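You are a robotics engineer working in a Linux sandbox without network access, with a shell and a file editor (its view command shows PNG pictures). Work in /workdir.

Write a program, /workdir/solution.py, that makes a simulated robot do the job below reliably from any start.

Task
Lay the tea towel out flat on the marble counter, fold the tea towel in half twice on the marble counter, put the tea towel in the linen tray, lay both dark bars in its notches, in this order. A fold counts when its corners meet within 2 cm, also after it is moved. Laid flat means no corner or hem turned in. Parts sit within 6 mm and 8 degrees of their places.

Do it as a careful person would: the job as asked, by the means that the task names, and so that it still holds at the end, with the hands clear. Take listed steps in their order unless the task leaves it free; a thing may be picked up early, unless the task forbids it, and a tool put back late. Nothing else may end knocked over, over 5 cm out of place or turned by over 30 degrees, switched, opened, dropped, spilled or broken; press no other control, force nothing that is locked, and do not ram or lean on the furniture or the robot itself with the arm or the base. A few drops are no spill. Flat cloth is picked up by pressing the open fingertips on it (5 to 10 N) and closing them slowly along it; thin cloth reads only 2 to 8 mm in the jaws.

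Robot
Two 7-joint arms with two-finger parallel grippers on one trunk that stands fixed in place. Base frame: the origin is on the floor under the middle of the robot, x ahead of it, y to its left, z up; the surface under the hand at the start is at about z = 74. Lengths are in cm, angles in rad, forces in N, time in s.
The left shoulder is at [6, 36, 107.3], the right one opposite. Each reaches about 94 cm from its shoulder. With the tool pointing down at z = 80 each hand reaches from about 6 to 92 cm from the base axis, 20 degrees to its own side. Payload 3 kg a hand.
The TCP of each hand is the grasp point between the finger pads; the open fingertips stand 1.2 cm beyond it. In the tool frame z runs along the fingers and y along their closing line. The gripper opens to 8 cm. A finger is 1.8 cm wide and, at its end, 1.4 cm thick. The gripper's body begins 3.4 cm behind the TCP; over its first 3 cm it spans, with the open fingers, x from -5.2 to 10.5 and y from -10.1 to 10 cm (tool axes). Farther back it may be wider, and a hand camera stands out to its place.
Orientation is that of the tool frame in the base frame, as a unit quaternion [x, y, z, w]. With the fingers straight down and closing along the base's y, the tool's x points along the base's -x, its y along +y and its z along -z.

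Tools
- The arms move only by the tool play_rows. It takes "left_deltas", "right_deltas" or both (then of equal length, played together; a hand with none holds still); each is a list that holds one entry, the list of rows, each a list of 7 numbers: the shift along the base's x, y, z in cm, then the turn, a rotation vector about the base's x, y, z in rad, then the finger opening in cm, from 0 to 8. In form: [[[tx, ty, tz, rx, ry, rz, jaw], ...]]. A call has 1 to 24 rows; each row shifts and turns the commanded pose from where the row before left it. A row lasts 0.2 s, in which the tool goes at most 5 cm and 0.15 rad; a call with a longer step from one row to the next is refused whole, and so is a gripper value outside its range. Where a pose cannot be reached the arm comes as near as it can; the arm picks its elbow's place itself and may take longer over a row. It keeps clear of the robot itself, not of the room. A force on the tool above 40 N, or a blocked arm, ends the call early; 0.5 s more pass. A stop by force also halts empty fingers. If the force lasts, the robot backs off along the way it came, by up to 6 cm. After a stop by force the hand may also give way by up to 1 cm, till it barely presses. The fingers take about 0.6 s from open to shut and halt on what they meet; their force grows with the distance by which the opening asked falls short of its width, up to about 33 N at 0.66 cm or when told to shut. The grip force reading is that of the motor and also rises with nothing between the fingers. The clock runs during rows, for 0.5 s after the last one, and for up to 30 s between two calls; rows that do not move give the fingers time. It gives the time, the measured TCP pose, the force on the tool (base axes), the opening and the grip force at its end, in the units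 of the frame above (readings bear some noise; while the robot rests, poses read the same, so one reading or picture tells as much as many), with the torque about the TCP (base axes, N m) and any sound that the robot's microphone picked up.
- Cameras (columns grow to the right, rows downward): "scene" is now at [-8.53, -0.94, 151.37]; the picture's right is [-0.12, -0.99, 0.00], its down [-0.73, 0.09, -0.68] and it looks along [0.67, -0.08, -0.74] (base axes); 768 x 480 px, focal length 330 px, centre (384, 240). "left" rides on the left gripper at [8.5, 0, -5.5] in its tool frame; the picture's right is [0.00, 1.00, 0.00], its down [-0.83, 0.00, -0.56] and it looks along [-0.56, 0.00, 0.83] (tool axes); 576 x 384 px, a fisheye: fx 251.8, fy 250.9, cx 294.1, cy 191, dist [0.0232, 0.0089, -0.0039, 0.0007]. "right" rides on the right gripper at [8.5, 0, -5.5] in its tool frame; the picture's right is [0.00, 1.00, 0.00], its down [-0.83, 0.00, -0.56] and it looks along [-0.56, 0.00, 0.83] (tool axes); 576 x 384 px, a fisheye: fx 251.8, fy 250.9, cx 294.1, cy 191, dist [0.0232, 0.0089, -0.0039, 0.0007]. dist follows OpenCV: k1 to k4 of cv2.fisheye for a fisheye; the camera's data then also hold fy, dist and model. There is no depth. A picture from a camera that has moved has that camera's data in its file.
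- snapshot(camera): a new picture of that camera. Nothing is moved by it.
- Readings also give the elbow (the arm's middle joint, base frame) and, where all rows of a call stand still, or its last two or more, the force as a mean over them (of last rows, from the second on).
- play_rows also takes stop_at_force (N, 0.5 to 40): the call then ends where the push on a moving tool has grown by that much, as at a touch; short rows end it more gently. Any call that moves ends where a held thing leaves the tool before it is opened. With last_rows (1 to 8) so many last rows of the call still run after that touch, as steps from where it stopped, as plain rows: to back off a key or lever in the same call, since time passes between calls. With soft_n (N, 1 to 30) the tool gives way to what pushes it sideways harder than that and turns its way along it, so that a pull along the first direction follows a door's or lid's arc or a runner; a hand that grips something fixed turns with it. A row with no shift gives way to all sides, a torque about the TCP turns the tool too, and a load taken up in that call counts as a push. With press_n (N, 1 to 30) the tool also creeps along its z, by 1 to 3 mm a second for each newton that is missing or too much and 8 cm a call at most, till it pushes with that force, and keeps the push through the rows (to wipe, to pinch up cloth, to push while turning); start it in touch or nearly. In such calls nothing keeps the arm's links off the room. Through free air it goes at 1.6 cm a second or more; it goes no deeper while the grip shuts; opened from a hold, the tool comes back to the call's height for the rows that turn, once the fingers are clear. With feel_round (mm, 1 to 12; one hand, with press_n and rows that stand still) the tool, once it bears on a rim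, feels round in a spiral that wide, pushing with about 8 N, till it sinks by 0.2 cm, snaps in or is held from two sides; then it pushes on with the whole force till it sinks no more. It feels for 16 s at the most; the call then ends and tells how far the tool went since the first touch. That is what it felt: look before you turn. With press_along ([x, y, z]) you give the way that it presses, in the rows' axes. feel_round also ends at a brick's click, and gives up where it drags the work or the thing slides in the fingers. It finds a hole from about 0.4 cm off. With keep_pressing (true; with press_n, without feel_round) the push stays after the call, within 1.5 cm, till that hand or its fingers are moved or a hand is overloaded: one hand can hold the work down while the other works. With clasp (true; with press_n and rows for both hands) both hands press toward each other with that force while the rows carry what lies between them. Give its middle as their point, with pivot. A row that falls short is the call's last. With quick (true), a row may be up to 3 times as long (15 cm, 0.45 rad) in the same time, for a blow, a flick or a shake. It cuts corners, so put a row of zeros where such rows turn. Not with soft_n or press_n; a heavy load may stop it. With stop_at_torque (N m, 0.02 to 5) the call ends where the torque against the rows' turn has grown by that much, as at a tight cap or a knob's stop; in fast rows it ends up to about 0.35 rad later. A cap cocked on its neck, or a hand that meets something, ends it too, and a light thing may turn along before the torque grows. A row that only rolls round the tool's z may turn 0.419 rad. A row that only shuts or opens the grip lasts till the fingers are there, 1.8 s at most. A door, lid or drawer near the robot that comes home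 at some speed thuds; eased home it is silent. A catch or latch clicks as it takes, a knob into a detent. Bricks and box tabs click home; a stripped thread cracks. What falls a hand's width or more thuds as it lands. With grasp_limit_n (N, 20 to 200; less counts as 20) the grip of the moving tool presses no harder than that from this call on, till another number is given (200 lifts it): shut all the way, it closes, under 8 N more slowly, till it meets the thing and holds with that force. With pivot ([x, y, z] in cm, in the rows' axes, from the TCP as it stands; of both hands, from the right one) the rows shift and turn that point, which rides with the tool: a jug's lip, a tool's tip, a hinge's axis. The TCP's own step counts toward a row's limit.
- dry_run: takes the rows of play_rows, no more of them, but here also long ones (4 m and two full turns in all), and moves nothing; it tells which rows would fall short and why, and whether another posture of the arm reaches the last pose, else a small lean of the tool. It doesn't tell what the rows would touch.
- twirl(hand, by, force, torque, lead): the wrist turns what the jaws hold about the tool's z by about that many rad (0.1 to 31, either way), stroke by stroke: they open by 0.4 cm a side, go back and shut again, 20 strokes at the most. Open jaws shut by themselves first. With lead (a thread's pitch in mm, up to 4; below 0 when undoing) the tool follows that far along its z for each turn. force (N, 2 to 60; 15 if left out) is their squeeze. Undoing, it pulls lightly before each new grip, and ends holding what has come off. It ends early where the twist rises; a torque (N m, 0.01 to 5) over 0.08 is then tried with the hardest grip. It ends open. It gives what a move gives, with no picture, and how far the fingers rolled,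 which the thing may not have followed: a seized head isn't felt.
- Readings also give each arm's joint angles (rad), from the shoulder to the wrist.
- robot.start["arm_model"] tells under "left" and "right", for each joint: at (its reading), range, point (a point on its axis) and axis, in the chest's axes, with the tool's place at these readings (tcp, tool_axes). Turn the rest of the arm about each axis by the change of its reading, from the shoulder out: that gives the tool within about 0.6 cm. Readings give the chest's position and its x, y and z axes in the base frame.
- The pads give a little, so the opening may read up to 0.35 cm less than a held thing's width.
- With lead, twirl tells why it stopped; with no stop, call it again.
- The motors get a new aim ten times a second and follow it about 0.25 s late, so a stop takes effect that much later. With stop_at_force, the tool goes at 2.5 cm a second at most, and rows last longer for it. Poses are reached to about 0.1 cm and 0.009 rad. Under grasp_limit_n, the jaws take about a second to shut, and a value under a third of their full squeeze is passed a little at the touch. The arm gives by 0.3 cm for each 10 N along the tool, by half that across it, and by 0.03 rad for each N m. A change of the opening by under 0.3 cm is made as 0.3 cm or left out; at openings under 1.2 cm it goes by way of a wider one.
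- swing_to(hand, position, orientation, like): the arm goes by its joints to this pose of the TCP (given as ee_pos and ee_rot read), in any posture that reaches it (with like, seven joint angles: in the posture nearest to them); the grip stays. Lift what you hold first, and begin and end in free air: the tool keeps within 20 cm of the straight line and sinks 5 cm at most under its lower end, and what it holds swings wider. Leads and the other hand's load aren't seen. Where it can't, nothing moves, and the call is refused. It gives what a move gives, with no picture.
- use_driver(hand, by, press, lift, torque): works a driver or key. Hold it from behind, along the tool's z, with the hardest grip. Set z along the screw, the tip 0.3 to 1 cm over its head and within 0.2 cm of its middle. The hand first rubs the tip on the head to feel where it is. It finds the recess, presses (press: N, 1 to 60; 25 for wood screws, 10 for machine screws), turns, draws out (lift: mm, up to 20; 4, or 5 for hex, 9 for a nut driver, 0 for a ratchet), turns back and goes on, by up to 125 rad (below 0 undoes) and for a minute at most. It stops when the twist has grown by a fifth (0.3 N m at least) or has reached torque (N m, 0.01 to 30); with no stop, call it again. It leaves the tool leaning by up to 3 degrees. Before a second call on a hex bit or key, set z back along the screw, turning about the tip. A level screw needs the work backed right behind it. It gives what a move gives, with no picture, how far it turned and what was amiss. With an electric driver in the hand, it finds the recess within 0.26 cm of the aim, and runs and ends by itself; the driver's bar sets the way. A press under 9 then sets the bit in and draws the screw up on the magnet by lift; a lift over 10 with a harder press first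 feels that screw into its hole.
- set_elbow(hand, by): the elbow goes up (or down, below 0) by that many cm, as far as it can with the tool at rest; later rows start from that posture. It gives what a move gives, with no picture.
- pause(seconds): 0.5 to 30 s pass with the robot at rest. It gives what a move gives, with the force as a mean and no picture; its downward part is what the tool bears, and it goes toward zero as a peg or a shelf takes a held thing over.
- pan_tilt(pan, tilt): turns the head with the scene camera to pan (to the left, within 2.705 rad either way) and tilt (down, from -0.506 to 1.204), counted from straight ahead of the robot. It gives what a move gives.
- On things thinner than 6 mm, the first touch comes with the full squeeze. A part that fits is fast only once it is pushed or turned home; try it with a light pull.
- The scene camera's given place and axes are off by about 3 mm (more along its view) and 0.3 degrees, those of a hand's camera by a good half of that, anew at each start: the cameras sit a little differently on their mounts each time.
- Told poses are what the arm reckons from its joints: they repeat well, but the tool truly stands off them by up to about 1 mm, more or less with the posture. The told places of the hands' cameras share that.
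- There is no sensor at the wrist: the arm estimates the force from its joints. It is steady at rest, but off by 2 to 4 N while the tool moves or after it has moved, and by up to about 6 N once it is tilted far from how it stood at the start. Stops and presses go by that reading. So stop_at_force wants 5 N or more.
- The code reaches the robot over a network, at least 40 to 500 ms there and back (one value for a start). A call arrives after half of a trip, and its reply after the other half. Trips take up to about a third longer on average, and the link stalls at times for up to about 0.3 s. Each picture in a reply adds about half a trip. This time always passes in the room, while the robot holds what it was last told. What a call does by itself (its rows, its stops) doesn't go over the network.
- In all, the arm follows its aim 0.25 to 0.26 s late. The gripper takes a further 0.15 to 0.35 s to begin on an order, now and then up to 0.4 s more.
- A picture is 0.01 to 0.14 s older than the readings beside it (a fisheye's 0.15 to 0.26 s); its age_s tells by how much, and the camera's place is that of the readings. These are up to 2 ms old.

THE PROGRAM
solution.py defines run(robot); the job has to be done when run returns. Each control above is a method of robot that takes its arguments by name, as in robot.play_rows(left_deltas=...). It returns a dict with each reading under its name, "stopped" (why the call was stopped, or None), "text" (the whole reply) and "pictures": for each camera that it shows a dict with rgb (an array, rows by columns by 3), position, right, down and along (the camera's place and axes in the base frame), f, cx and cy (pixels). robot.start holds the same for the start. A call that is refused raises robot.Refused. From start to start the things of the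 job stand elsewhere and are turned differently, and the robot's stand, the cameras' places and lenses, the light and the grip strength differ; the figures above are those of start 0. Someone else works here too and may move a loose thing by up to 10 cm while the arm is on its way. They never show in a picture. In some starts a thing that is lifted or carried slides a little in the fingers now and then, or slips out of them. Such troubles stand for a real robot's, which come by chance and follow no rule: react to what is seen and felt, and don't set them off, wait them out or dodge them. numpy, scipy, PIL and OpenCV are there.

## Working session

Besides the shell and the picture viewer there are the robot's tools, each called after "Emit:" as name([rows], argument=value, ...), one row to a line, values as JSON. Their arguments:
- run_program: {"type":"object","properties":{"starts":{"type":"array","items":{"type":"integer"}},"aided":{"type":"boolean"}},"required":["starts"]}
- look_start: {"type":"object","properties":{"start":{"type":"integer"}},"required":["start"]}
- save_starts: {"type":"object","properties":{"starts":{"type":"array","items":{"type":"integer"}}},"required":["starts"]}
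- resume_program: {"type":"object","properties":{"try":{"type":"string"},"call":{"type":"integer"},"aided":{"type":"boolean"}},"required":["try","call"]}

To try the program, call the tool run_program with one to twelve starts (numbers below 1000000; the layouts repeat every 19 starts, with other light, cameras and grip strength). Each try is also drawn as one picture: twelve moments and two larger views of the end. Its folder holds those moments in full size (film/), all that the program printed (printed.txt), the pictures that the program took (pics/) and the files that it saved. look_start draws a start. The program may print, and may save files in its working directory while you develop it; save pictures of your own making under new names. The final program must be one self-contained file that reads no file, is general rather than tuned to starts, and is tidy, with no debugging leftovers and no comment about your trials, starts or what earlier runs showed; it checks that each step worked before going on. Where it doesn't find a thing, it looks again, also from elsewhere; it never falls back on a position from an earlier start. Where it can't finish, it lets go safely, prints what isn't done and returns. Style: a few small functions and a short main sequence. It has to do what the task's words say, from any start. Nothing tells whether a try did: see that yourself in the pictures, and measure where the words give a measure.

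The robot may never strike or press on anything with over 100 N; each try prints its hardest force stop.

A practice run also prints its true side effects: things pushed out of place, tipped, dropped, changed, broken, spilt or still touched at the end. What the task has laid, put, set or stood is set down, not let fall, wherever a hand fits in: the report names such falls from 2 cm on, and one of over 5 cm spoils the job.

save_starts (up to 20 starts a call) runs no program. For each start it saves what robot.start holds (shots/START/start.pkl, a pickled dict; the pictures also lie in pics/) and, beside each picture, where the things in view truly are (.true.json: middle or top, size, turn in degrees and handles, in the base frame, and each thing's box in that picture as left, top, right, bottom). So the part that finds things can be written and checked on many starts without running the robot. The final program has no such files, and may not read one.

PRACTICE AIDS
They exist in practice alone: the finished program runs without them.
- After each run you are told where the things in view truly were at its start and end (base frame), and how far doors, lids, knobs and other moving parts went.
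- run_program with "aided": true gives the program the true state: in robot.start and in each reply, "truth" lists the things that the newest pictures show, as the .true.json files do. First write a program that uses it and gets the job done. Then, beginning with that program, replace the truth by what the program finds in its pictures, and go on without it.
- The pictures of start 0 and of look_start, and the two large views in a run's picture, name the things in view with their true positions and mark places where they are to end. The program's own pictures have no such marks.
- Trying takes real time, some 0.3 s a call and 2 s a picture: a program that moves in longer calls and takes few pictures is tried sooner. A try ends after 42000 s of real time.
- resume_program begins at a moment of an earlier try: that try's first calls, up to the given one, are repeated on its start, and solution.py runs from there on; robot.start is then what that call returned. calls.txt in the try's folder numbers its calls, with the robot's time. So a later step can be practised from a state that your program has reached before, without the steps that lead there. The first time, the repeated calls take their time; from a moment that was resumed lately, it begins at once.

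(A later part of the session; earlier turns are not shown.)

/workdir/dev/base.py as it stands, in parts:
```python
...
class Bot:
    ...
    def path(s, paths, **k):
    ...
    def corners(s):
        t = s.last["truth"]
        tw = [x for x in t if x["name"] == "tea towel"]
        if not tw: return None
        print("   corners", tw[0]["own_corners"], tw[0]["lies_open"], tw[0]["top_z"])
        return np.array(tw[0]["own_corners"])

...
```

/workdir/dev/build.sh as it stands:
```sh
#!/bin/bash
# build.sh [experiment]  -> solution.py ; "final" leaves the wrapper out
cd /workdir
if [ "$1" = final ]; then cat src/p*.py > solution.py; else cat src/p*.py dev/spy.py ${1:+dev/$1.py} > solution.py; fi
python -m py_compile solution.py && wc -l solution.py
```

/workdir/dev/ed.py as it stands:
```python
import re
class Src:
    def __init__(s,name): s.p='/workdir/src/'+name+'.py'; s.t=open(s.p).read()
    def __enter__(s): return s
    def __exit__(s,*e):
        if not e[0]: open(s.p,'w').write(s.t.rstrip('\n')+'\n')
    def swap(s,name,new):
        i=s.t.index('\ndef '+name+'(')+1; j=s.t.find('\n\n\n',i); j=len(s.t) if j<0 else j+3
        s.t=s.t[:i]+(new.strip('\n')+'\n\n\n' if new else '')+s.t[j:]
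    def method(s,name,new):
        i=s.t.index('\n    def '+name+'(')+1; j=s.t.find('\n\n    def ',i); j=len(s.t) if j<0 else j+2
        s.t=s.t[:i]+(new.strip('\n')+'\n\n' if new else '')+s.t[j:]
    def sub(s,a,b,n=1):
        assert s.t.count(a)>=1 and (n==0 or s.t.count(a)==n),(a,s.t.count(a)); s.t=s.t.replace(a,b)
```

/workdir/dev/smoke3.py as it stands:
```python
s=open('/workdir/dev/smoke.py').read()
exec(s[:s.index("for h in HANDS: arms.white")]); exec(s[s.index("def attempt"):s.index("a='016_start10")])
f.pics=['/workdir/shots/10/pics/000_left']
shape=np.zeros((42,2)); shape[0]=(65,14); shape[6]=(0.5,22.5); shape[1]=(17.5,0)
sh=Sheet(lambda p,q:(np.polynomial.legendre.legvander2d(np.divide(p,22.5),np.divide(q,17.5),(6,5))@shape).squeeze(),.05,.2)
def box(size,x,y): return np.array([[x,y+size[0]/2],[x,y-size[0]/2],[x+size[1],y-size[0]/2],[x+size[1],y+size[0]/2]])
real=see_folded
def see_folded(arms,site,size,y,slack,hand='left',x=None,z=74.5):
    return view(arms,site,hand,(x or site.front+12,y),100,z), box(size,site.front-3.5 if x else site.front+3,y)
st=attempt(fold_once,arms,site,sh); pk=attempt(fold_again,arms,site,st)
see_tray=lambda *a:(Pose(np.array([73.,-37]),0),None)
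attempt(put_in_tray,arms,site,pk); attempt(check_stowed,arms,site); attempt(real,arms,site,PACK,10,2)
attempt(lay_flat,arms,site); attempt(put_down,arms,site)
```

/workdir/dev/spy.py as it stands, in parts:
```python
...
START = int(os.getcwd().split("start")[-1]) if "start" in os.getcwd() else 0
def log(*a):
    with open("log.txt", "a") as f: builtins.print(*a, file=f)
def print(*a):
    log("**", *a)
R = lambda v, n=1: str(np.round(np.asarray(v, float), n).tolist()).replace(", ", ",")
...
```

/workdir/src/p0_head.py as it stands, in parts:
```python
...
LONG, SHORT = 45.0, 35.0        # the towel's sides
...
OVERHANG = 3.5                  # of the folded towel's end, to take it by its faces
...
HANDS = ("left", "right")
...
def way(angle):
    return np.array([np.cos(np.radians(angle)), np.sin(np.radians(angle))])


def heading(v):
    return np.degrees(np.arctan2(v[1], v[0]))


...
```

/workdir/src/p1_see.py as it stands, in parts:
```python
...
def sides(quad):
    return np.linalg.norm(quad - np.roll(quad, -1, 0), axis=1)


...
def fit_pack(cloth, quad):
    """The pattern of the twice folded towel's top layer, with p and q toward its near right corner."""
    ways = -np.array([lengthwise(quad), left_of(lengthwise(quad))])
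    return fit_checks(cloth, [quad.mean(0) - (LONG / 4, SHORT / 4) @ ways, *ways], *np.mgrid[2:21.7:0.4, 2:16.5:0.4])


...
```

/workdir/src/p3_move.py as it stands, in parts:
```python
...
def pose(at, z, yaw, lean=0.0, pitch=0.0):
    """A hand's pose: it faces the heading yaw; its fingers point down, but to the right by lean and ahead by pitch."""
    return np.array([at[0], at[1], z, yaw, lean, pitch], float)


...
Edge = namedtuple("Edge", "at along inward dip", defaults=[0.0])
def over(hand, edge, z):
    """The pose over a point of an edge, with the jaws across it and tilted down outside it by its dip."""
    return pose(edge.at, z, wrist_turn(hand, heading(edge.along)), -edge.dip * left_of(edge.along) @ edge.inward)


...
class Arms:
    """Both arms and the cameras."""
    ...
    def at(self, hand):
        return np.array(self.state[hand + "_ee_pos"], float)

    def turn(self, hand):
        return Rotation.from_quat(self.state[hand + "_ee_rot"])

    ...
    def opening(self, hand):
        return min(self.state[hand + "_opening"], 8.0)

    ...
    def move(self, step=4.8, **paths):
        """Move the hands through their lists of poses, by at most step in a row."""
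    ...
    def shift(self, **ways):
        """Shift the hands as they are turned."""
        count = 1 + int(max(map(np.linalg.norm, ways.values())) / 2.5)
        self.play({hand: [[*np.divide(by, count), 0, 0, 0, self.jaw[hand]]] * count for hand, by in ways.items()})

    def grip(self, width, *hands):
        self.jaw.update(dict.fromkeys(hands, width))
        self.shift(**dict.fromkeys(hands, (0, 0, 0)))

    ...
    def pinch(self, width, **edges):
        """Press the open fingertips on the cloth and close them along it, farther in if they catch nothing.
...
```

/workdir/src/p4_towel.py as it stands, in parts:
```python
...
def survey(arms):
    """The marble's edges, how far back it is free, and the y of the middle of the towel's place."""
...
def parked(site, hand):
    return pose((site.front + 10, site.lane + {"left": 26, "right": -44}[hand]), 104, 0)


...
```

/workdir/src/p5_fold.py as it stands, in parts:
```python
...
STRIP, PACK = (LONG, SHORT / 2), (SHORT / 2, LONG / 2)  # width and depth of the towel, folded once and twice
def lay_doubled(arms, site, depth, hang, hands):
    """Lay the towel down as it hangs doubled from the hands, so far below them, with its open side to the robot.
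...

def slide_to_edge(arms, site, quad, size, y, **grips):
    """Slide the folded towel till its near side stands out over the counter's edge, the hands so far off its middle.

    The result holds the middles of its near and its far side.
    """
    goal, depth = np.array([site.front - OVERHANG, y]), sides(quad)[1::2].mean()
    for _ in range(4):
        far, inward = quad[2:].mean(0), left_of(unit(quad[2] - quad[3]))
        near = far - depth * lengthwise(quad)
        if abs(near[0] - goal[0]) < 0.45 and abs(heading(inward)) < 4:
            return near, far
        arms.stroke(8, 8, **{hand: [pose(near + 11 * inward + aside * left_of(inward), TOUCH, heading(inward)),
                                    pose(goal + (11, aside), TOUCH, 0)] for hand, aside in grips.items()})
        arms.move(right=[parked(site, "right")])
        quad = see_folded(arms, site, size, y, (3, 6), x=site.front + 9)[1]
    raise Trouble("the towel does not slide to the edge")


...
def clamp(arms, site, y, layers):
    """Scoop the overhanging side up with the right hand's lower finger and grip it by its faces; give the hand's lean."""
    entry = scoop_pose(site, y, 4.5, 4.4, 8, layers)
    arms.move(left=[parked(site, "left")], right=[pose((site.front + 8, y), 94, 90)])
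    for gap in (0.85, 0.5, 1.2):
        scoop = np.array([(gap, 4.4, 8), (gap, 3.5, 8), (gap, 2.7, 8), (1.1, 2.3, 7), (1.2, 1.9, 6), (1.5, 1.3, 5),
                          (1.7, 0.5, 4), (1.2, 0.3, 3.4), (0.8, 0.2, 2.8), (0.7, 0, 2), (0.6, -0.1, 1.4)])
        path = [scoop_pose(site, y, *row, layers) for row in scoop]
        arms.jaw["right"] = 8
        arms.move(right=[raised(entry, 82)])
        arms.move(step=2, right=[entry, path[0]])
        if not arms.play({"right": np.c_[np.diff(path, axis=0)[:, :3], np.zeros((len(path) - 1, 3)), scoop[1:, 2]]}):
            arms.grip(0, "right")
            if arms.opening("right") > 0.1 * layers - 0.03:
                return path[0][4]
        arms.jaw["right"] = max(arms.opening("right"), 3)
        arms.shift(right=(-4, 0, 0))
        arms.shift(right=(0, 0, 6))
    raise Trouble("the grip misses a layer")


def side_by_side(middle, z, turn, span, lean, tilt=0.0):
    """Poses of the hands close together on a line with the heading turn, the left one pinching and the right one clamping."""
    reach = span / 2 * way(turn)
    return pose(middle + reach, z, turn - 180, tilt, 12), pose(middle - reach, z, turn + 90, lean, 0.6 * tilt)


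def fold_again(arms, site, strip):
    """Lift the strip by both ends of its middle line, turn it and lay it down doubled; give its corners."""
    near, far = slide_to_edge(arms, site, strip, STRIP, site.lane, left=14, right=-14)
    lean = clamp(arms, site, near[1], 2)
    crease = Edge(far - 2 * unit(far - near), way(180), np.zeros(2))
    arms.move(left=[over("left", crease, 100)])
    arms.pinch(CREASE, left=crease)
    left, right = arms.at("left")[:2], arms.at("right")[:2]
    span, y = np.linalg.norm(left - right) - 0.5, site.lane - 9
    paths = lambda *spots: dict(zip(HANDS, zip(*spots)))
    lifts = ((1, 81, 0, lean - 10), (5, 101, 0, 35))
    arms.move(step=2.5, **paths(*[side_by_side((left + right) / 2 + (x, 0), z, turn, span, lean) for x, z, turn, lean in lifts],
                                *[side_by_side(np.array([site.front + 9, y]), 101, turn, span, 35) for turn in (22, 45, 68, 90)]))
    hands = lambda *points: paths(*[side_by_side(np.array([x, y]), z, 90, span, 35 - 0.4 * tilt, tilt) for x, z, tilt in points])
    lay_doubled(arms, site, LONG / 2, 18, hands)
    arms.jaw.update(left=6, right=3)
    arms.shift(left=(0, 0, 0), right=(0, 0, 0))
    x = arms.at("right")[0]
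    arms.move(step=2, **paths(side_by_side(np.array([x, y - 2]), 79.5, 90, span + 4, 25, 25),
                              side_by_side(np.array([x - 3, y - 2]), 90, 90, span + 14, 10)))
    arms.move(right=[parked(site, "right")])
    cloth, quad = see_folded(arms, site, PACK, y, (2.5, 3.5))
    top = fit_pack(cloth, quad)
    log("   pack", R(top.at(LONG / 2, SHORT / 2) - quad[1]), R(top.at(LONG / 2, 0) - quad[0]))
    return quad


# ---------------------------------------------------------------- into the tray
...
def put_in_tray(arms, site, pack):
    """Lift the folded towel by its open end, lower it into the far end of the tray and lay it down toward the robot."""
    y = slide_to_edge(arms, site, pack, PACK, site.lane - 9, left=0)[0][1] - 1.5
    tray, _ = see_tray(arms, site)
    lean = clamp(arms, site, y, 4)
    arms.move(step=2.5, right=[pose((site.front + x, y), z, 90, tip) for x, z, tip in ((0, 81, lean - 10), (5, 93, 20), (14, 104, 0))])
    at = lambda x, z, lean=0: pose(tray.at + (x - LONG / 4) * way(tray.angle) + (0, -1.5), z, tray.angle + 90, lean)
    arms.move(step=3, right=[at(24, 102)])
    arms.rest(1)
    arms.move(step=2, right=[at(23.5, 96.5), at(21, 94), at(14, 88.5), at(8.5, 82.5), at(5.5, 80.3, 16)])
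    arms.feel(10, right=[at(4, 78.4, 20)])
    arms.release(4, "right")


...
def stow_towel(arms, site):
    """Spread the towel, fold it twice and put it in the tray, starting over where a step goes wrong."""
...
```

```bash
cd /workdir && cat > /tmp/e3.py <<'E'
import sys; sys.path.insert(0,'/workdir/dev')
from ed import Src
with Src('p5_fold') as s:
    s.swap('side_by_side','''
def facing(middle, z, turn, span, leans):
    """Poses of the hands with their fingers pointing at each other along a line with the heading turn."""
    return [pose(middle + side * span / 2 * way(turn), z, turn - 90 * side, lean) for side, lean in zip((1, -1), leans)]
''')
    s.swap('fold_again','''
def fold_again(arms, site, strip):
    """Lift the strip by both ends of its middle line, turn it and lay it down doubled; give its corners."""
    near, far = slide_to_edge(arms, site, strip, STRIP, site.lane, 3.0, left=14, right=-14)
    lean = clamp(arms, site, near[1], 2)
    crease = Edge(far, way(-90), way(180))
    arms.move(left=[over("left", crease, 100)])
    arms.pinch(CREASE, left=crease)
    left, right = arms.at("left")[:2], arms.at("right")[:2]
    span, y = np.linalg.norm(left - right), site.lane - 6
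    paths = lambda *spots: dict(zip(HANDS, zip(*spots)))
    pivot = np.array([max(site.front + 9, 44), y])
    arms.move(step=2.5, **paths(facing((left + right) / 2 + (1, 0), 82, 0, span, (0, lean)),
                                facing((left + right) / 2 + (5, 0), 101, 0, span, (25, 55)),
                                *[facing(pivot, 101, turn, span, (30 + 0.39 * turn, 60 + turn / 18)) for turn in (22, 45, 68, 90)]))
    hands = lambda *points: paths(*[facing(np.array([x, y]), max(z, 79.7), 90, span, [np.interp(z, (80, 85), (45, 65))] * 2)
                                    for x, z, _ in points])
    lay_doubled(arms, site, LONG / 2 - 1, 20, hands)
    arms.grip(6, *HANDS)
    arms.shift(left=(0, 4, 1), right=(0, -4, 1))
    arms.move(**paths(facing(np.array([arms.at("right")[0] - 4, y]), 92, 90, span + 20, (20, 20))))
    arms.move(right=[parked(site, "right")])
    cloth, quad = see_folded(arms, site, PACK, y, (2.5, 3.5))
    top = fit_pack(cloth, quad)
    log("   pack", R(top.at(LONG / 2, SHORT / 2) - quad[1]), R(top.at(LONG / 2, 0) - quad[0]))
    return quad
''')
    s.sub("def slide_to_edge(arms, site, quad, size, y, **grips):","def slide_to_edge(arms, site, quad, size, y, overhang, **grips):")
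    s.sub("site.front - OVERHANG, y]), sides(quad)[1::2].mean()\n    for _ in range(4):","site.front - overhang, y]), sides(quad)[1::2].mean()\n    for slack in (0.3, 0.45, 0.6, 0.9):")
    s.sub("< 0.45 and abs(heading(inward)) < 4","< slack and abs(heading(inward)) < 4")
    s.sub("PACK, site.lane - 9, left=0)","PACK, site.lane - 6, OVERHANG, left=0)")
    s.sub("for gap in (0.85, 0.5, 1.2):","for gap in (0.6, 0.4, 1.0):")
    s.sub('''arms.opening("right") > 0.1 * layers - 0.03''','''arms.opening("right") > 0.08 * layers + 0.09''')
E
python /tmp/e3.py; cat > dev/f6.py <<'E'
TRIES, ROUNDS = 1, 6
CREASE = (4.8, 4.2)[START % 2]
def trial(robot):
    arms = Arms(robot)
    site = survey(arms)
    try: stow_towel(arms, site)
    except Trouble as trouble: print("Not done:", trouble)
E
dev/build.sh f6 && python dev/smoke3.py 2>&1 | tail -12; cat > dev/m1q.py <<'E'
import sys,re,glob,numpy as np
f=lambda v:'('+','.join(f'{x:+.1f}' for x in v)+')'
for run in sys.argv[1:]:
  for d in sorted(glob.glob(f'runs/{int(run):03d}_start*')):
    T=None; L=open(d+'/log.txt').read().split('\n'); o=[]; s=''
    for i,l in enumerate(L):
        if l[:1].isdigit():
            for x in L[i+1:i+3]:
                if x[:1].isdigit(): break
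                if x.startswith('      T'): T=np.array(eval(x.split()[1]))
            n,t,who=l.split()[:3]
            H={h:np.array(eval(p)) for h,p in re.findall(r' ([LR])(\[[^]]*\]) F',l)}
            if len(H)==2: last=H
            if 'STOP' in l or 'SHORT' in l:
                if 'fold_again' in who or 'put_in' in who: s+=f' !{n}'
            if who.startswith('fold_again>clamp>grip'): s+=' C'+l.split(' o')[-1][:4].strip(); order=np.argsort(-T[:,1]); T0=T
            if who.startswith('put_in_tray>clamp>grip'): s+=' C'+l.split(' o')[-1][:4].strip()
            if who.startswith('fold_again>pinch>grip'): s+=' P'+l.split(' o')[-1][:4].strip()
            if who=='fold_again>lay_doubled>rest':
                s+=f" span {last['L'][1]-last['R'][1]:.1f} hang "+''.join(f(p[1:]-last['R'][1:]) for p in T)
            if who.startswith('fold_again>see_folded') and 'look' in who or 'stowed>see_folded' in who and 'look' in who:
                D=T[:,None]-T
                s+=f"\n     {n} {np.linalg.norm(D[...,:2],axis=2).max():.1f}/{np.linalg.norm(D,axis=2).max():.1f} "+''.join(f(p-[*T.mean(0)[:2],74]) for p in T)
        elif l.startswith('   fit_pack'): s+=' '+l.split()[2]
    print(d[5:],s)
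E
python dev/m1q.py 57 | head -8
```

```text
1348 solution.py
fold_once ok [[48.2 36.7]  [48.2 -8.3]  [65.7 -8.3]  [65.7 36.7]]
fold_again ok [[48.2  16.95]  [48.2  -0.55]  [70.7  -0.55]  [70.7  16.95]]
put_in_tray ok None
check_stowed Trouble the towel does not lie neatly in the tray
see_folded Trouble the towel is out of shape
lay_flat ok None
put_down ok None
057_start140 
057_start141  C0.56 P0.52 span 12.9 hang (-4.5,-20.2)(-3.7,-17.2)(-3.5,-20.1)(-4.1,-20.4)
     96 6.8/6.9 (-2.5,+0.5,+0.2)(+4.1,-0.7,+1.2)(+1.0,-0.7,+0.2)(-2.5,+1.0,+0.1) 0.053 C0.36 !112 !115
057_start142 
057_start143  C0.57 P0.55 span 12.8 hang (-5.2,-20.1)(-5.3,-19.2)(-4.6,-21.2)(-3.1,-21.3)
     96 4.9/4.9 (-0.9,+0.2,+0.7)(+2.5,-1.4,+1.0)(-0.0,-0.3,+0.1)(-1.5,+1.4,+0.4)
057_start144  C0.24 P0.98 span 12.9 hang (-6.3,-19.5)(-0.2,-20.2)(+12.3,-20.5)(+14.7,-20.5)
     137 22.4/22.4 (-1.0,-11.8,+1.1)(+1.3,-5.3,+1.1)(+1.6,+6.5,+0.1)(-2.0,+10.6,+0.1)
```

```bash
cd /workdir; ls; wc -l src/* dev/f6.py; cat dev/f6.py; cat src/p5_fold*
```

```text
__pycache__
dev
keep
old
pics
runs
shots
solution.py
src
start0
v
   56 src/p0_head.py
  280 src/p1_see.py
  143 src/p2_things.py
  191 src/p3_move.py
  321 src/p4_towel.py
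  176 src/p5_fold.py
  112 src/p6_bars.py
    7 dev/f6.py
 1286 total
TRIES, ROUNDS = 1, 6
CREASE = (4.8, 4.2)[START % 2]
def trial(robot):
    arms = Arms(robot)
    site = survey(arms)
    try: stow_towel(arms, site)
    except Trouble as trouble: print("Not done:", trouble)


# ---------------------------------------------------------------- folding

STRIP, PACK = (LONG, SHORT / 2), (SHORT / 2, LONG / 2)  # width and depth of the towel, folded once and twice


def lay_doubled(arms, site, depth, hang, hands):
    """Lay the towel down as it hangs doubled from the hands, so far below them, with its open side to the robot.

    Its hems come up over the counter's edge, which keeps their corners from turning under.
    hands gives their paths through points (x, z, tilt).
    """
    edge, high = site.front, TOP + hang - 2
    x = min(edge + depth + 3, site.back - 9.5)
    arms.move(step=3, **hands((edge - 4, high + 4.5, 0)))
    arms.rest(1)
    arms.move(step=2.5, **hands((edge - 4, high, 0), (edge + 3, high, 0), (edge + 10, high - 2.5, 10),
                                (x - 6, 81, 25), (x - 3.5, 77.7, 25), (x, 77.6, 25)))


def see_folded(arms, site, size, y, slack, hand="left", x=None, z=TOP + 0.5):
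    """A plan of the folded towel and its corners."""
    cloth = view(arms, site, hand, (x or site.front + 12, y), z + 20 + size[0] / 5, z)
    return cloth, check_size(in_order(outline(cloth), way(0)), *size, slack)


def fold_once(arms, site, sheet):
    """Lift the towel by the middles of its short hems and lay it down doubled; give its corners."""
    edges = {}
    for hand, side in zip(HANDS, (1, -1)):
        at, behind = sheet.at([side * (LONG / 2 - 2.5)] * 2, [0, 4])
        edges[hand] = Edge(at, -side * left_of(unit(behind - at)), np.zeros(2))
    arms.jaw.update(left=4.8, right=4.8)
    arms.move(**{hand: [over(hand, edge, 92)] for hand, edge in edges.items()})
    arms.pinch(4.8, **edges)
    left, right = arms.at("left"), arms.at("right")
    hands = lambda *points: abreast(site.lane, np.linalg.norm(left - right), *points)
    arms.move(step=3, **hands(((left[0] + right[0]) / 2, 94, 0)))
    lay_doubled(arms, site, SHORT / 2, SHORT / 2, hands)
    arms.release(6, *HANDS)
    arms.move(right=[parked(site, "right")])
    return see_folded(arms, site, STRIP, site.lane, (2.5, 1.5))[1]


def slide_to_edge(arms, site, quad, size, y, overhang, **grips):
    """Slide the folded towel till its near side stands out over the counter's edge, the hands so far off its middle.

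    The result holds the middles of its near and its far side.
    """
    goal, depth = np.array([site.front - overhang, y]), sides(quad)[1::2].mean()
    for slack in (0.3, 0.45, 0.6, 0.9):
        far, inward = quad[2:].mean(0), left_of(unit(quad[2] - quad[3]))
        near = far - depth * lengthwise(quad)
        if abs(near[0] - goal[0]) < slack and abs(heading(inward)) < 4:
            return near, far
        arms.stroke(8, 8, **{hand: [pose(near + 11 * inward + aside * left_of(inward), TOUCH, heading(inward)),
                                    pose(goal + (11, aside), TOUCH, 0)] for hand, aside in grips.items()})
        arms.move(right=[parked(site, "right")])
        quad = see_folded(arms, site, size, y, (3, 6), x=site.front + 9)[1]
    raise Trouble("the towel does not slide to the edge")


def scoop_pose(site, y, back, down, width, layers):
    """The pose with the lower fingertip so far back and down from the counter's edge, and the upper one over the cloth.

    The hand lies as flat as the trunk lets it.
    """
    lean = np.clip(3.5 * (site.front - max(back, 1.7) - 18), 25, 65)
    fingers, upward = way(lean - 90), way(lean)
    tip = np.array([site.front - back, TOP - min(down, max(width * upward[1] - 0.5 * layers, 0.3))])
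    x, z = tip - 1.2 * fingers + width / 2 * upward
    return pose((x, y), z, 90, lean)


def clamp(arms, site, y, layers):
    """Scoop the overhanging side up with the right hand's lower finger and grip it by its faces; give the hand's lean."""
    entry = scoop_pose(site, y, 4.5, 4.4, 8, layers)
    arms.move(left=[parked(site, "left")], right=[pose((site.front + 8, y), 94, 90)])
    for gap in (0.6, 0.4, 1.0):
        scoop = np.array([(gap, 4.4, 8), (gap, 3.5, 8), (gap, 2.7, 8), (1.1, 2.3, 7), (1.2, 1.9, 6), (1.5, 1.3, 5),
                          (1.7, 0.5, 4), (1.2, 0.3, 3.4), (0.8, 0.2, 2.8), (0.7, 0, 2), (0.6, -0.1, 1.4)])
        path = [scoop_pose(site, y, *row, layers) for row in scoop]
        arms.jaw["right"] = 8
        arms.move(right=[raised(entry, 82)])
        arms.move(step=2, right=[entry, path[0]])
        if not arms.play({"right": np.c_[np.diff(path, axis=0)[:, :3], np.zeros((len(path) - 1, 3)), scoop[1:, 2]]}):
            arms.grip(0, "right")
            if arms.opening("right") > 0.08 * layers + 0.09:
                return path[0][4]
        arms.jaw["right"] = max(arms.opening("right"), 3)
        arms.shift(right=(-4, 0, 0))
        arms.shift(right=(0, 0, 6))
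    raise Trouble("the grip misses a layer")


def facing(middle, z, turn, span, leans):
    """Poses of the hands with their fingers pointing at each other along a line with the heading turn."""
    return [pose(middle + side * span / 2 * way(turn), z, turn - 90 * side, lean) for side, lean in zip((1, -1), leans)]


def fold_again(arms, site, strip):
    """Lift the strip by both ends of its middle line, turn it and lay it down doubled; give its corners."""
    near, far = slide_to_edge(arms, site, strip, STRIP, site.lane, 3.0, left=14, right=-14)
    lean = clamp(arms, site, near[1], 2)
    crease = Edge(far, way(-90), way(180))
    arms.move(left=[over("left", crease, 100)])
    arms.pinch(CREASE, left=crease)
    left, right = arms.at("left")[:2], arms.at("right")[:2]
    span, y = np.linalg.norm(left - right), site.lane - 6
    paths = lambda *spots: dict(zip(HANDS, zip(*spots)))
    pivot = np.array([max(site.front + 9, 44), y])
    arms.move(step=2.5, **paths(facing((left + right) / 2 + (1, 0), 82, 0, span, (0, lean)),
                                facing((left + right) / 2 + (5, 0), 101, 0, span, (25, 55)),
                                *[facing(pivot, 101, turn, span, (30 + 0.39 * turn, 60 + turn / 18)) for turn in (22, 45, 68, 90)]))
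    hands = lambda *points: paths(*[facing(np.array([x, y]), max(z, 79.7), 90, span, [np.interp(z, (80, 85), (45, 65))] * 2)
                                    for x, z, _ in points])
    lay_doubled(arms, site, LONG / 2 - 1, 20, hands)
    arms.grip(6, *HANDS)
    arms.shift(left=(0, 4, 1), right=(0, -4, 1))
    arms.move(**paths(facing(np.array([arms.at("right")[0] - 4, y]), 92, 90, span + 20, (20, 20))))
    arms.move(right=[parked(site, "right")])
    cloth, quad = see_folded(arms, site, PACK, y, (2.5, 3.5))
    top = fit_pack(cloth, quad)
    log("   pack", R(top.at(LONG / 2, SHORT / 2) - quad[1]), R(top.at(LONG / 2, 0) - quad[0]))
    return quad


# ---------------------------------------------------------------- into the tray

def see_tray(arms, site, looks=0):
    """The tray's pose and the picture that shows it, from other places after many looks."""
    arms.jaw["right"] = 8
    for x, y in np.roll([(11, -86), (11, -78), (11, -94), (20, -86)], -max(looks - 4, 0), 0):
        arms.move(right=[pose((site.front + x, site.left + y), 106, 0)])
        pic = arms.look("right")
        for tray in find_boxes(pic, site, TRAY_BOX):
            return tray, pic
    raise Trouble("the tray does not show")


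def put_in_tray(arms, site, pack):
    """Lift the folded towel by its open end, lower it into the far end of the tray and lay it down toward the robot."""
    y = slide_to_edge(arms, site, pack, PACK, site.lane - 6, OVERHANG, left=0)[0][1] - 1.5
    tray, _ = see_tray(arms, site)
    lean = clamp(arms, site, y, 4)
    arms.move(step=2.5, right=[pose((site.front + x, y), z, 90, tip) for x, z, tip in ((0, 81, lean - 10), (5, 93, 20), (14, 104, 0))])
    at = lambda x, z, lean=0: pose(tray.at + (x - LONG / 4) * way(tray.angle) + (0, -1.5), z, tray.angle + 90, lean)
    arms.move(step=3, right=[at(24, 102)])
    arms.rest(1)
    arms.move(step=2, right=[at(23.5, 96.5), at(21, 94), at(14, 88.5), at(8.5, 82.5), at(5.5, 80.3, 16)])
    arms.feel(10, right=[at(4, 78.4, 20)])
    arms.release(4, "right")


def check_stowed(arms, site):
    """Make sure that the towel lies neatly folded in the tray."""
    tray, _ = see_tray(arms, site)
    cloth, quad = see_folded(arms, site, PACK, tray.at[1], 2.5, "right", tray.at[0] - 2, TOP + 1.5)
    if np.linalg.norm(quad.mean(0) - tray.at) > 3.5 or fit_pack(cloth, quad).misfit > 0.09:
        raise Trouble("the towel does not lie neatly in the tray")


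def stow_towel(arms, site):
    """Spread the towel, fold it twice and put it in the tray, starting over where a step goes wrong."""
    for _ in arms.attempts(TRIES):
        try:
            sheet = spread(arms, site)
            strip = fold_once(arms, site, sheet)
            pack = fold_again(arms, site, strip)
            put_in_tray(arms, site, pack)
            return check_stowed(arms, site)
        except Trouble as trouble:
            print("Starting over with the towel:", trouble)
            put_down(arms, site)
    raise Trouble("the towel is not folded and in the tray, and no bar is laid")
```

```bash
cd /workdir; cat src/p0_head* src/p3_move*
```

```text
"""Spread a tea towel, fold it twice, put it in the linen tray and lay two bars across it.

Lengths are in cm and angles in degrees, in the robot's base frame.
"""
from collections import namedtuple
from contextlib import suppress
from itertools import product, takewhile

import cv2
import numpy as np
from scipy import ndimage
from scipy.optimize import least_squares, minimize
from scipy.spatial.transform import Rotation

TOP = 74.0                      # height of the counter
TOUCH = 75.4                    # TCP height with the fingertips on cloth
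LONG, SHORT = 45.0, 35.0        # the towel's sides
STRIPE = 1.765                  # width of its stripes
PUSH = 10                       # N with which the fingertips bear on cloth
CLEAR = 0.10                    # the worst misfit of a corner that lies open
INSET = 1.7                     # a corner is pinched this far along its hem
SPAN = 41.2                     # between the hands when they hold a long hem taut
OVERHANG = 3.5                  # of the folded towel's end, to take it by its faces
TRAY = (28.0, 22.8)             # outer size of the tray
RIM, END_WALL = 78.6, 77.3      # heights of its notched walls and of its end walls
NOTCH, NOTCH_FLOOR = 6.0, 77.3  # how far the notches lie from its middle, and their height
BAR = (24.4, 1.6)               # length and thickness of a bar
GRIP_HEIGHT = 1.5               # of the TCP over a held bar's underside
TRIES, ROUNDS = 8, 14           # fresh starts with the towel, and rounds of looking and acting in a step
PATIENCE = 3000                 # seconds after which the towel is given up
NEAREST = 38.0                  # the hands rise freely only this far from the trunk
CRAMPED = 40.0                  # and pinch well only this far from their shoulders
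HANDS = ("left", "right")
SHOULDER = {"left": np.array([6, 36, 107.3]), "right": np.array([6, -36, 107.3])}
MID_YAW = {"left": -65, "right": 35}    # the middle of each wrist's turning range
DOWN = Rotation.from_quat([0, 1, 0, 0])


class Trouble(Exception):
    """A step did not work out."""


def unit(v):
    return np.asarray(v, float) / np.linalg.norm(v)


def way(angle):
    return np.array([np.cos(np.radians(angle)), np.sin(np.radians(angle))])


def heading(v):
    return np.degrees(np.arctan2(v[1], v[0]))


def left_of(v):
    return np.array([-v[1], v[0]])


# ---------------------------------------------------------------- moving

def pose(at, z, yaw, lean=0.0, pitch=0.0):
    """A hand's pose: it faces the heading yaw; its fingers point down, but to the right by lean and ahead by pitch."""
    return np.array([at[0], at[1], z, yaw, lean, pitch], float)


def raised(spot, z):
    return pose(spot, z, *spot[3:])


def reach(hand, at):
    return np.linalg.norm(at[:2] - SHOULDER[hand][:2])


def wrist_turn(hand, yaw):
    """The heading as it lies within the hand's turning range."""
    return (yaw - MID_YAW[hand] + 180) % 360 - 180 + MID_YAW[hand]


Edge = namedtuple("Edge", "at along inward dip", defaults=[0.0])


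def over(hand, edge, z):
    """The pose over a point of an edge, with the jaws across it and tilted down outside it by its dip."""
    return pose(edge.at, z, wrist_turn(hand, heading(edge.along)), -edge.dip * left_of(edge.along) @ edge.inward)


def orientation(hand, spot):
    """The tool's orientation for a pose, tipped outward where the arm is too short for it and inward where cramped."""
    out, angles = spot[:3] - SHOULDER[hand], np.arange(-40, 80) * 0.015
    turn = Rotation.from_euler("xyz", [-spot[4], -spot[5], spot[3]], degrees=True) * DOWN
    tips = Rotation.from_rotvec(np.outer(angles, unit([out[1], -out[0], 0]))) * turn
    fingers = tips.apply([0, 0, 1])
    wrist = out - 20.7 * fingers
    along = (wrist * fingers).sum(1)
    stretch = np.hypot(along, np.linalg.norm(wrist - along[:, None] * fingers, axis=1) - 8.8)
    strain = np.abs(stretch - np.clip(stretch, np.clip(spot[2] - 58, 19, 27), 70))
    return tips[int(np.argmin(strain + 0.5 * np.abs(angles)))]


class Arms:
    """Both arms and the cameras."""

    def __init__(self, robot):
        self.robot, self.state = robot, dict(robot.start)
        self.jaw = {hand: self.opening(hand) * (self.opening(hand) > 2) for hand in HANDS}
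        self.white = {}

    def at(self, hand):
        return np.array(self.state[hand + "_ee_pos"], float)

    def turn(self, hand):
        return Rotation.from_quat(self.state[hand + "_ee_rot"])

    def here(self, hand, z=None):
        """The upright pose nearest to the hand's, at height z if that is given."""
        q = (self.turn(hand) * DOWN.inv()).as_quat()
        yaw = wrist_turn(hand, np.degrees(2 * np.arctan2(q[2], q[3])))
        return pose(self.at(hand), z or self.at(hand)[2], yaw)

    def aloft(self, hand, z):
        """The upright pose over the hand, at height z or more."""
        x, y, height, yaw = self.here(hand)[:4]
        return pose((max(x, NEAREST), y), max(z, height), yaw)

    def opening(self, hand):
        return min(self.state[hand + "_opening"], 8.0)

    def holds(self, hand):
        return self.jaw[hand] == 0 and self.opening(hand) > 0.08

    def play(self, rows, **options):
        """Play rows for one or both hands and tell whether they were cut short."""
        deltas = {hand + "_deltas": [np.asarray(r, float).tolist()] for hand, r in rows.items()}
        try:
            self.state.update(self.robot.play_rows(**deltas, **options))
        except self.robot.Refused as refusal:
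            raise Trouble(f"a move was refused: {refusal}") from refusal
        return bool(self.state["stopped"])

    def leg(self, hand, start, turn, end, count):
        """The rows that take a hand from a pose, held at the given turn, to another."""
        extra = (turn * orientation(hand, start).inv()).as_rotvec()
        turns = Rotation.concatenate([Rotation.from_rotvec(extra * (1 - s)) * orientation(hand, start + (end - start) * s)
                                      for s in np.linspace(0, 1, count + 1)])
        shift = np.tile((end - start)[:3] / count, (count, 1))
        return np.c_[shift, (turns[1:] * turns[:-1].inv()).as_rotvec(), np.full(count, self.jaw[hand])]

    def rows(self, paths, step):
        """The rows that take the hands through their lists of poses together."""
        rows, starts = {hand: [] for hand in paths}, {hand: (self.here(hand), self.turn(hand)) for hand in paths}
        for ends in zip(*paths.values()):
            count, excess = 1, 2
            while excess > 1 and count < 200:
                legs = {hand: self.leg(hand, *starts[hand], end, count) for hand, end in zip(paths, ends)}
                excess = max(np.linalg.norm(leg[:, :6].reshape(-1, 2, 3) / [[step], [0.145]], axis=2).max()
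                             for leg in legs.values())
                count = int(np.ceil(count * excess))
            for hand, end in zip(paths, ends):
                rows[hand] += list(legs[hand])
                starts[hand] = end, orientation(hand, end)
        return rows

    def move(self, step=4.8, **paths):
        """Move the hands through their lists of poses, by at most step in a row."""
        rows = self.rows(paths, step)
        for first in range(0, max(map(len, rows.values()), default=0), 24):
            if self.play({hand: r[first:first + 24] for hand, r in rows.items()}):
                raise Trouble(self.state["stopped"].split(";")[0])
        for hand, path in paths.items():
            if np.linalg.norm(self.at(hand) - path[-1][:3]) > 1.5:
                raise Trouble(f"the {hand} hand did not get where it was sent")

    def feel(self, force, **paths):
        """Move slowly and tell whether a push of that force ended the move."""
        return self.play(self.rows(paths, 0.5), stop_at_force=force)

    def shift(self, **ways):
        """Shift the hands as they are turned."""
        count = 1 + int(max(map(np.linalg.norm, ways.values())) / 2.5)
        self.play({hand: [[*np.divide(by, count), 0, 0, 0, self.jaw[hand]]] * count for hand, by in ways.items()})

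    def grip(self, width, *hands):
        self.jaw.update(dict.fromkeys(hands, width))
        self.shift(**dict.fromkeys(hands, (0, 0, 0)))

    def press(self, force, **steps):
        """Bear down on what lies under the fingertips, then go on through rows while pressing.

        The push is lighter near the shoulder, where the arm is stiff and a sliding fingertip judders.
        """
        if min(reach(hand, self.at(hand)) for hand in steps) < CRAMPED - 3:
            force = min(force, 6)
        steps = {hand: [[0] * 6 + [self.jaw[hand]]] * 4 + rows for hand, rows in steps.items()}
        for first in range(0, max(map(len, steps.values())), 24):
            self.play({hand: rows[first:first + 24] for hand, rows in steps.items()}, press_n=force)

    def touch_down(self, **spots):
        """Bring the hands to just over their poses, or to whatever the fingertips meet first."""
        self.move(**{hand: [raised(spot, max(self.at(hand)[2] - 4, 80.5)), raised(spot, 80.5)] for hand, spot in spots.items()})
        self.feel(10, **{hand: [raised(spot, spot[2] + 0.8)] for hand, spot in spots.items()})

    def pinch(self, width, **edges):
        """Press the open fingertips on the cloth and close them along it, farther in if they catch nothing.

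        One finger sweeps an edge inward against the other. Where an edge has no inward, both close alike.
        """
        widths, step = np.linspace(width, 1.4, round((width - 1.4) / 0.6) + 1, retstep=True)
        for beyond, dip in ((2, 0), (1.3, 2), (-0.3, 0)):
            self.jaw.update(dict.fromkeys(edges, width))
            self.touch_down(**{hand: over(hand, Edge(at + (width / 2 - beyond) * inward, along, inward, max(dip, least)), TOUCH)
                               for hand, (at, along, inward, least) in edges.items()})
            self.press(PUSH, **{hand: [[*edge.inward * -step / 2, 0, 0, 0, 0, w] for w in widths[1:]]
                                for hand, edge in edges.items()})
            self.grip(0, *edges)
            edges = {hand: edge for hand, edge in edges.items() if not self.holds(hand)}
            if not edges:
                return
        raise Trouble("the pinch caught no cloth")

    def rise(self, *hands, z=88):
        self.move(**{hand: [self.here(hand, max(81.5, self.at(hand)[2])), self.aloft(hand, z)] for hand in hands})

    def release(self, width, *hands):
        self.grip(width, *hands)
        self.rise(*hands)

    def stroke(self, force, width, **paths):
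        """Press the fingertips on something at the first of some poses and slide it through the others."""
        self.jaw.update(dict.fromkeys(paths, width))
        self.move(**{hand: [raised(path[0], 88)] for hand, path in paths.items()})
        self.touch_down(**{hand: path[0] for hand, path in paths.items()})
        self.press(force, **self.rows({hand: [raised(spot, self.at(hand)[2]) for spot in path[1:]]
                                       for hand, path in paths.items()}, 0.6))
        self.rise(*paths)

    def attempts(self, count):
        """Count attempts for as long as there is time for them."""
        return takewhile(lambda _: self.state["t"] < PATIENCE, range(count))

    def rest(self, seconds):
        self.state.update(self.robot.pause(seconds=seconds))

    def look(self, camera):
        pic = self.robot.snapshot(camera=camera)["pictures"][camera]
        if camera not in self.white:
            self.white[camera] = marble_white(pic["rgb"])
        return balanced(pic, self.white[camera])
```

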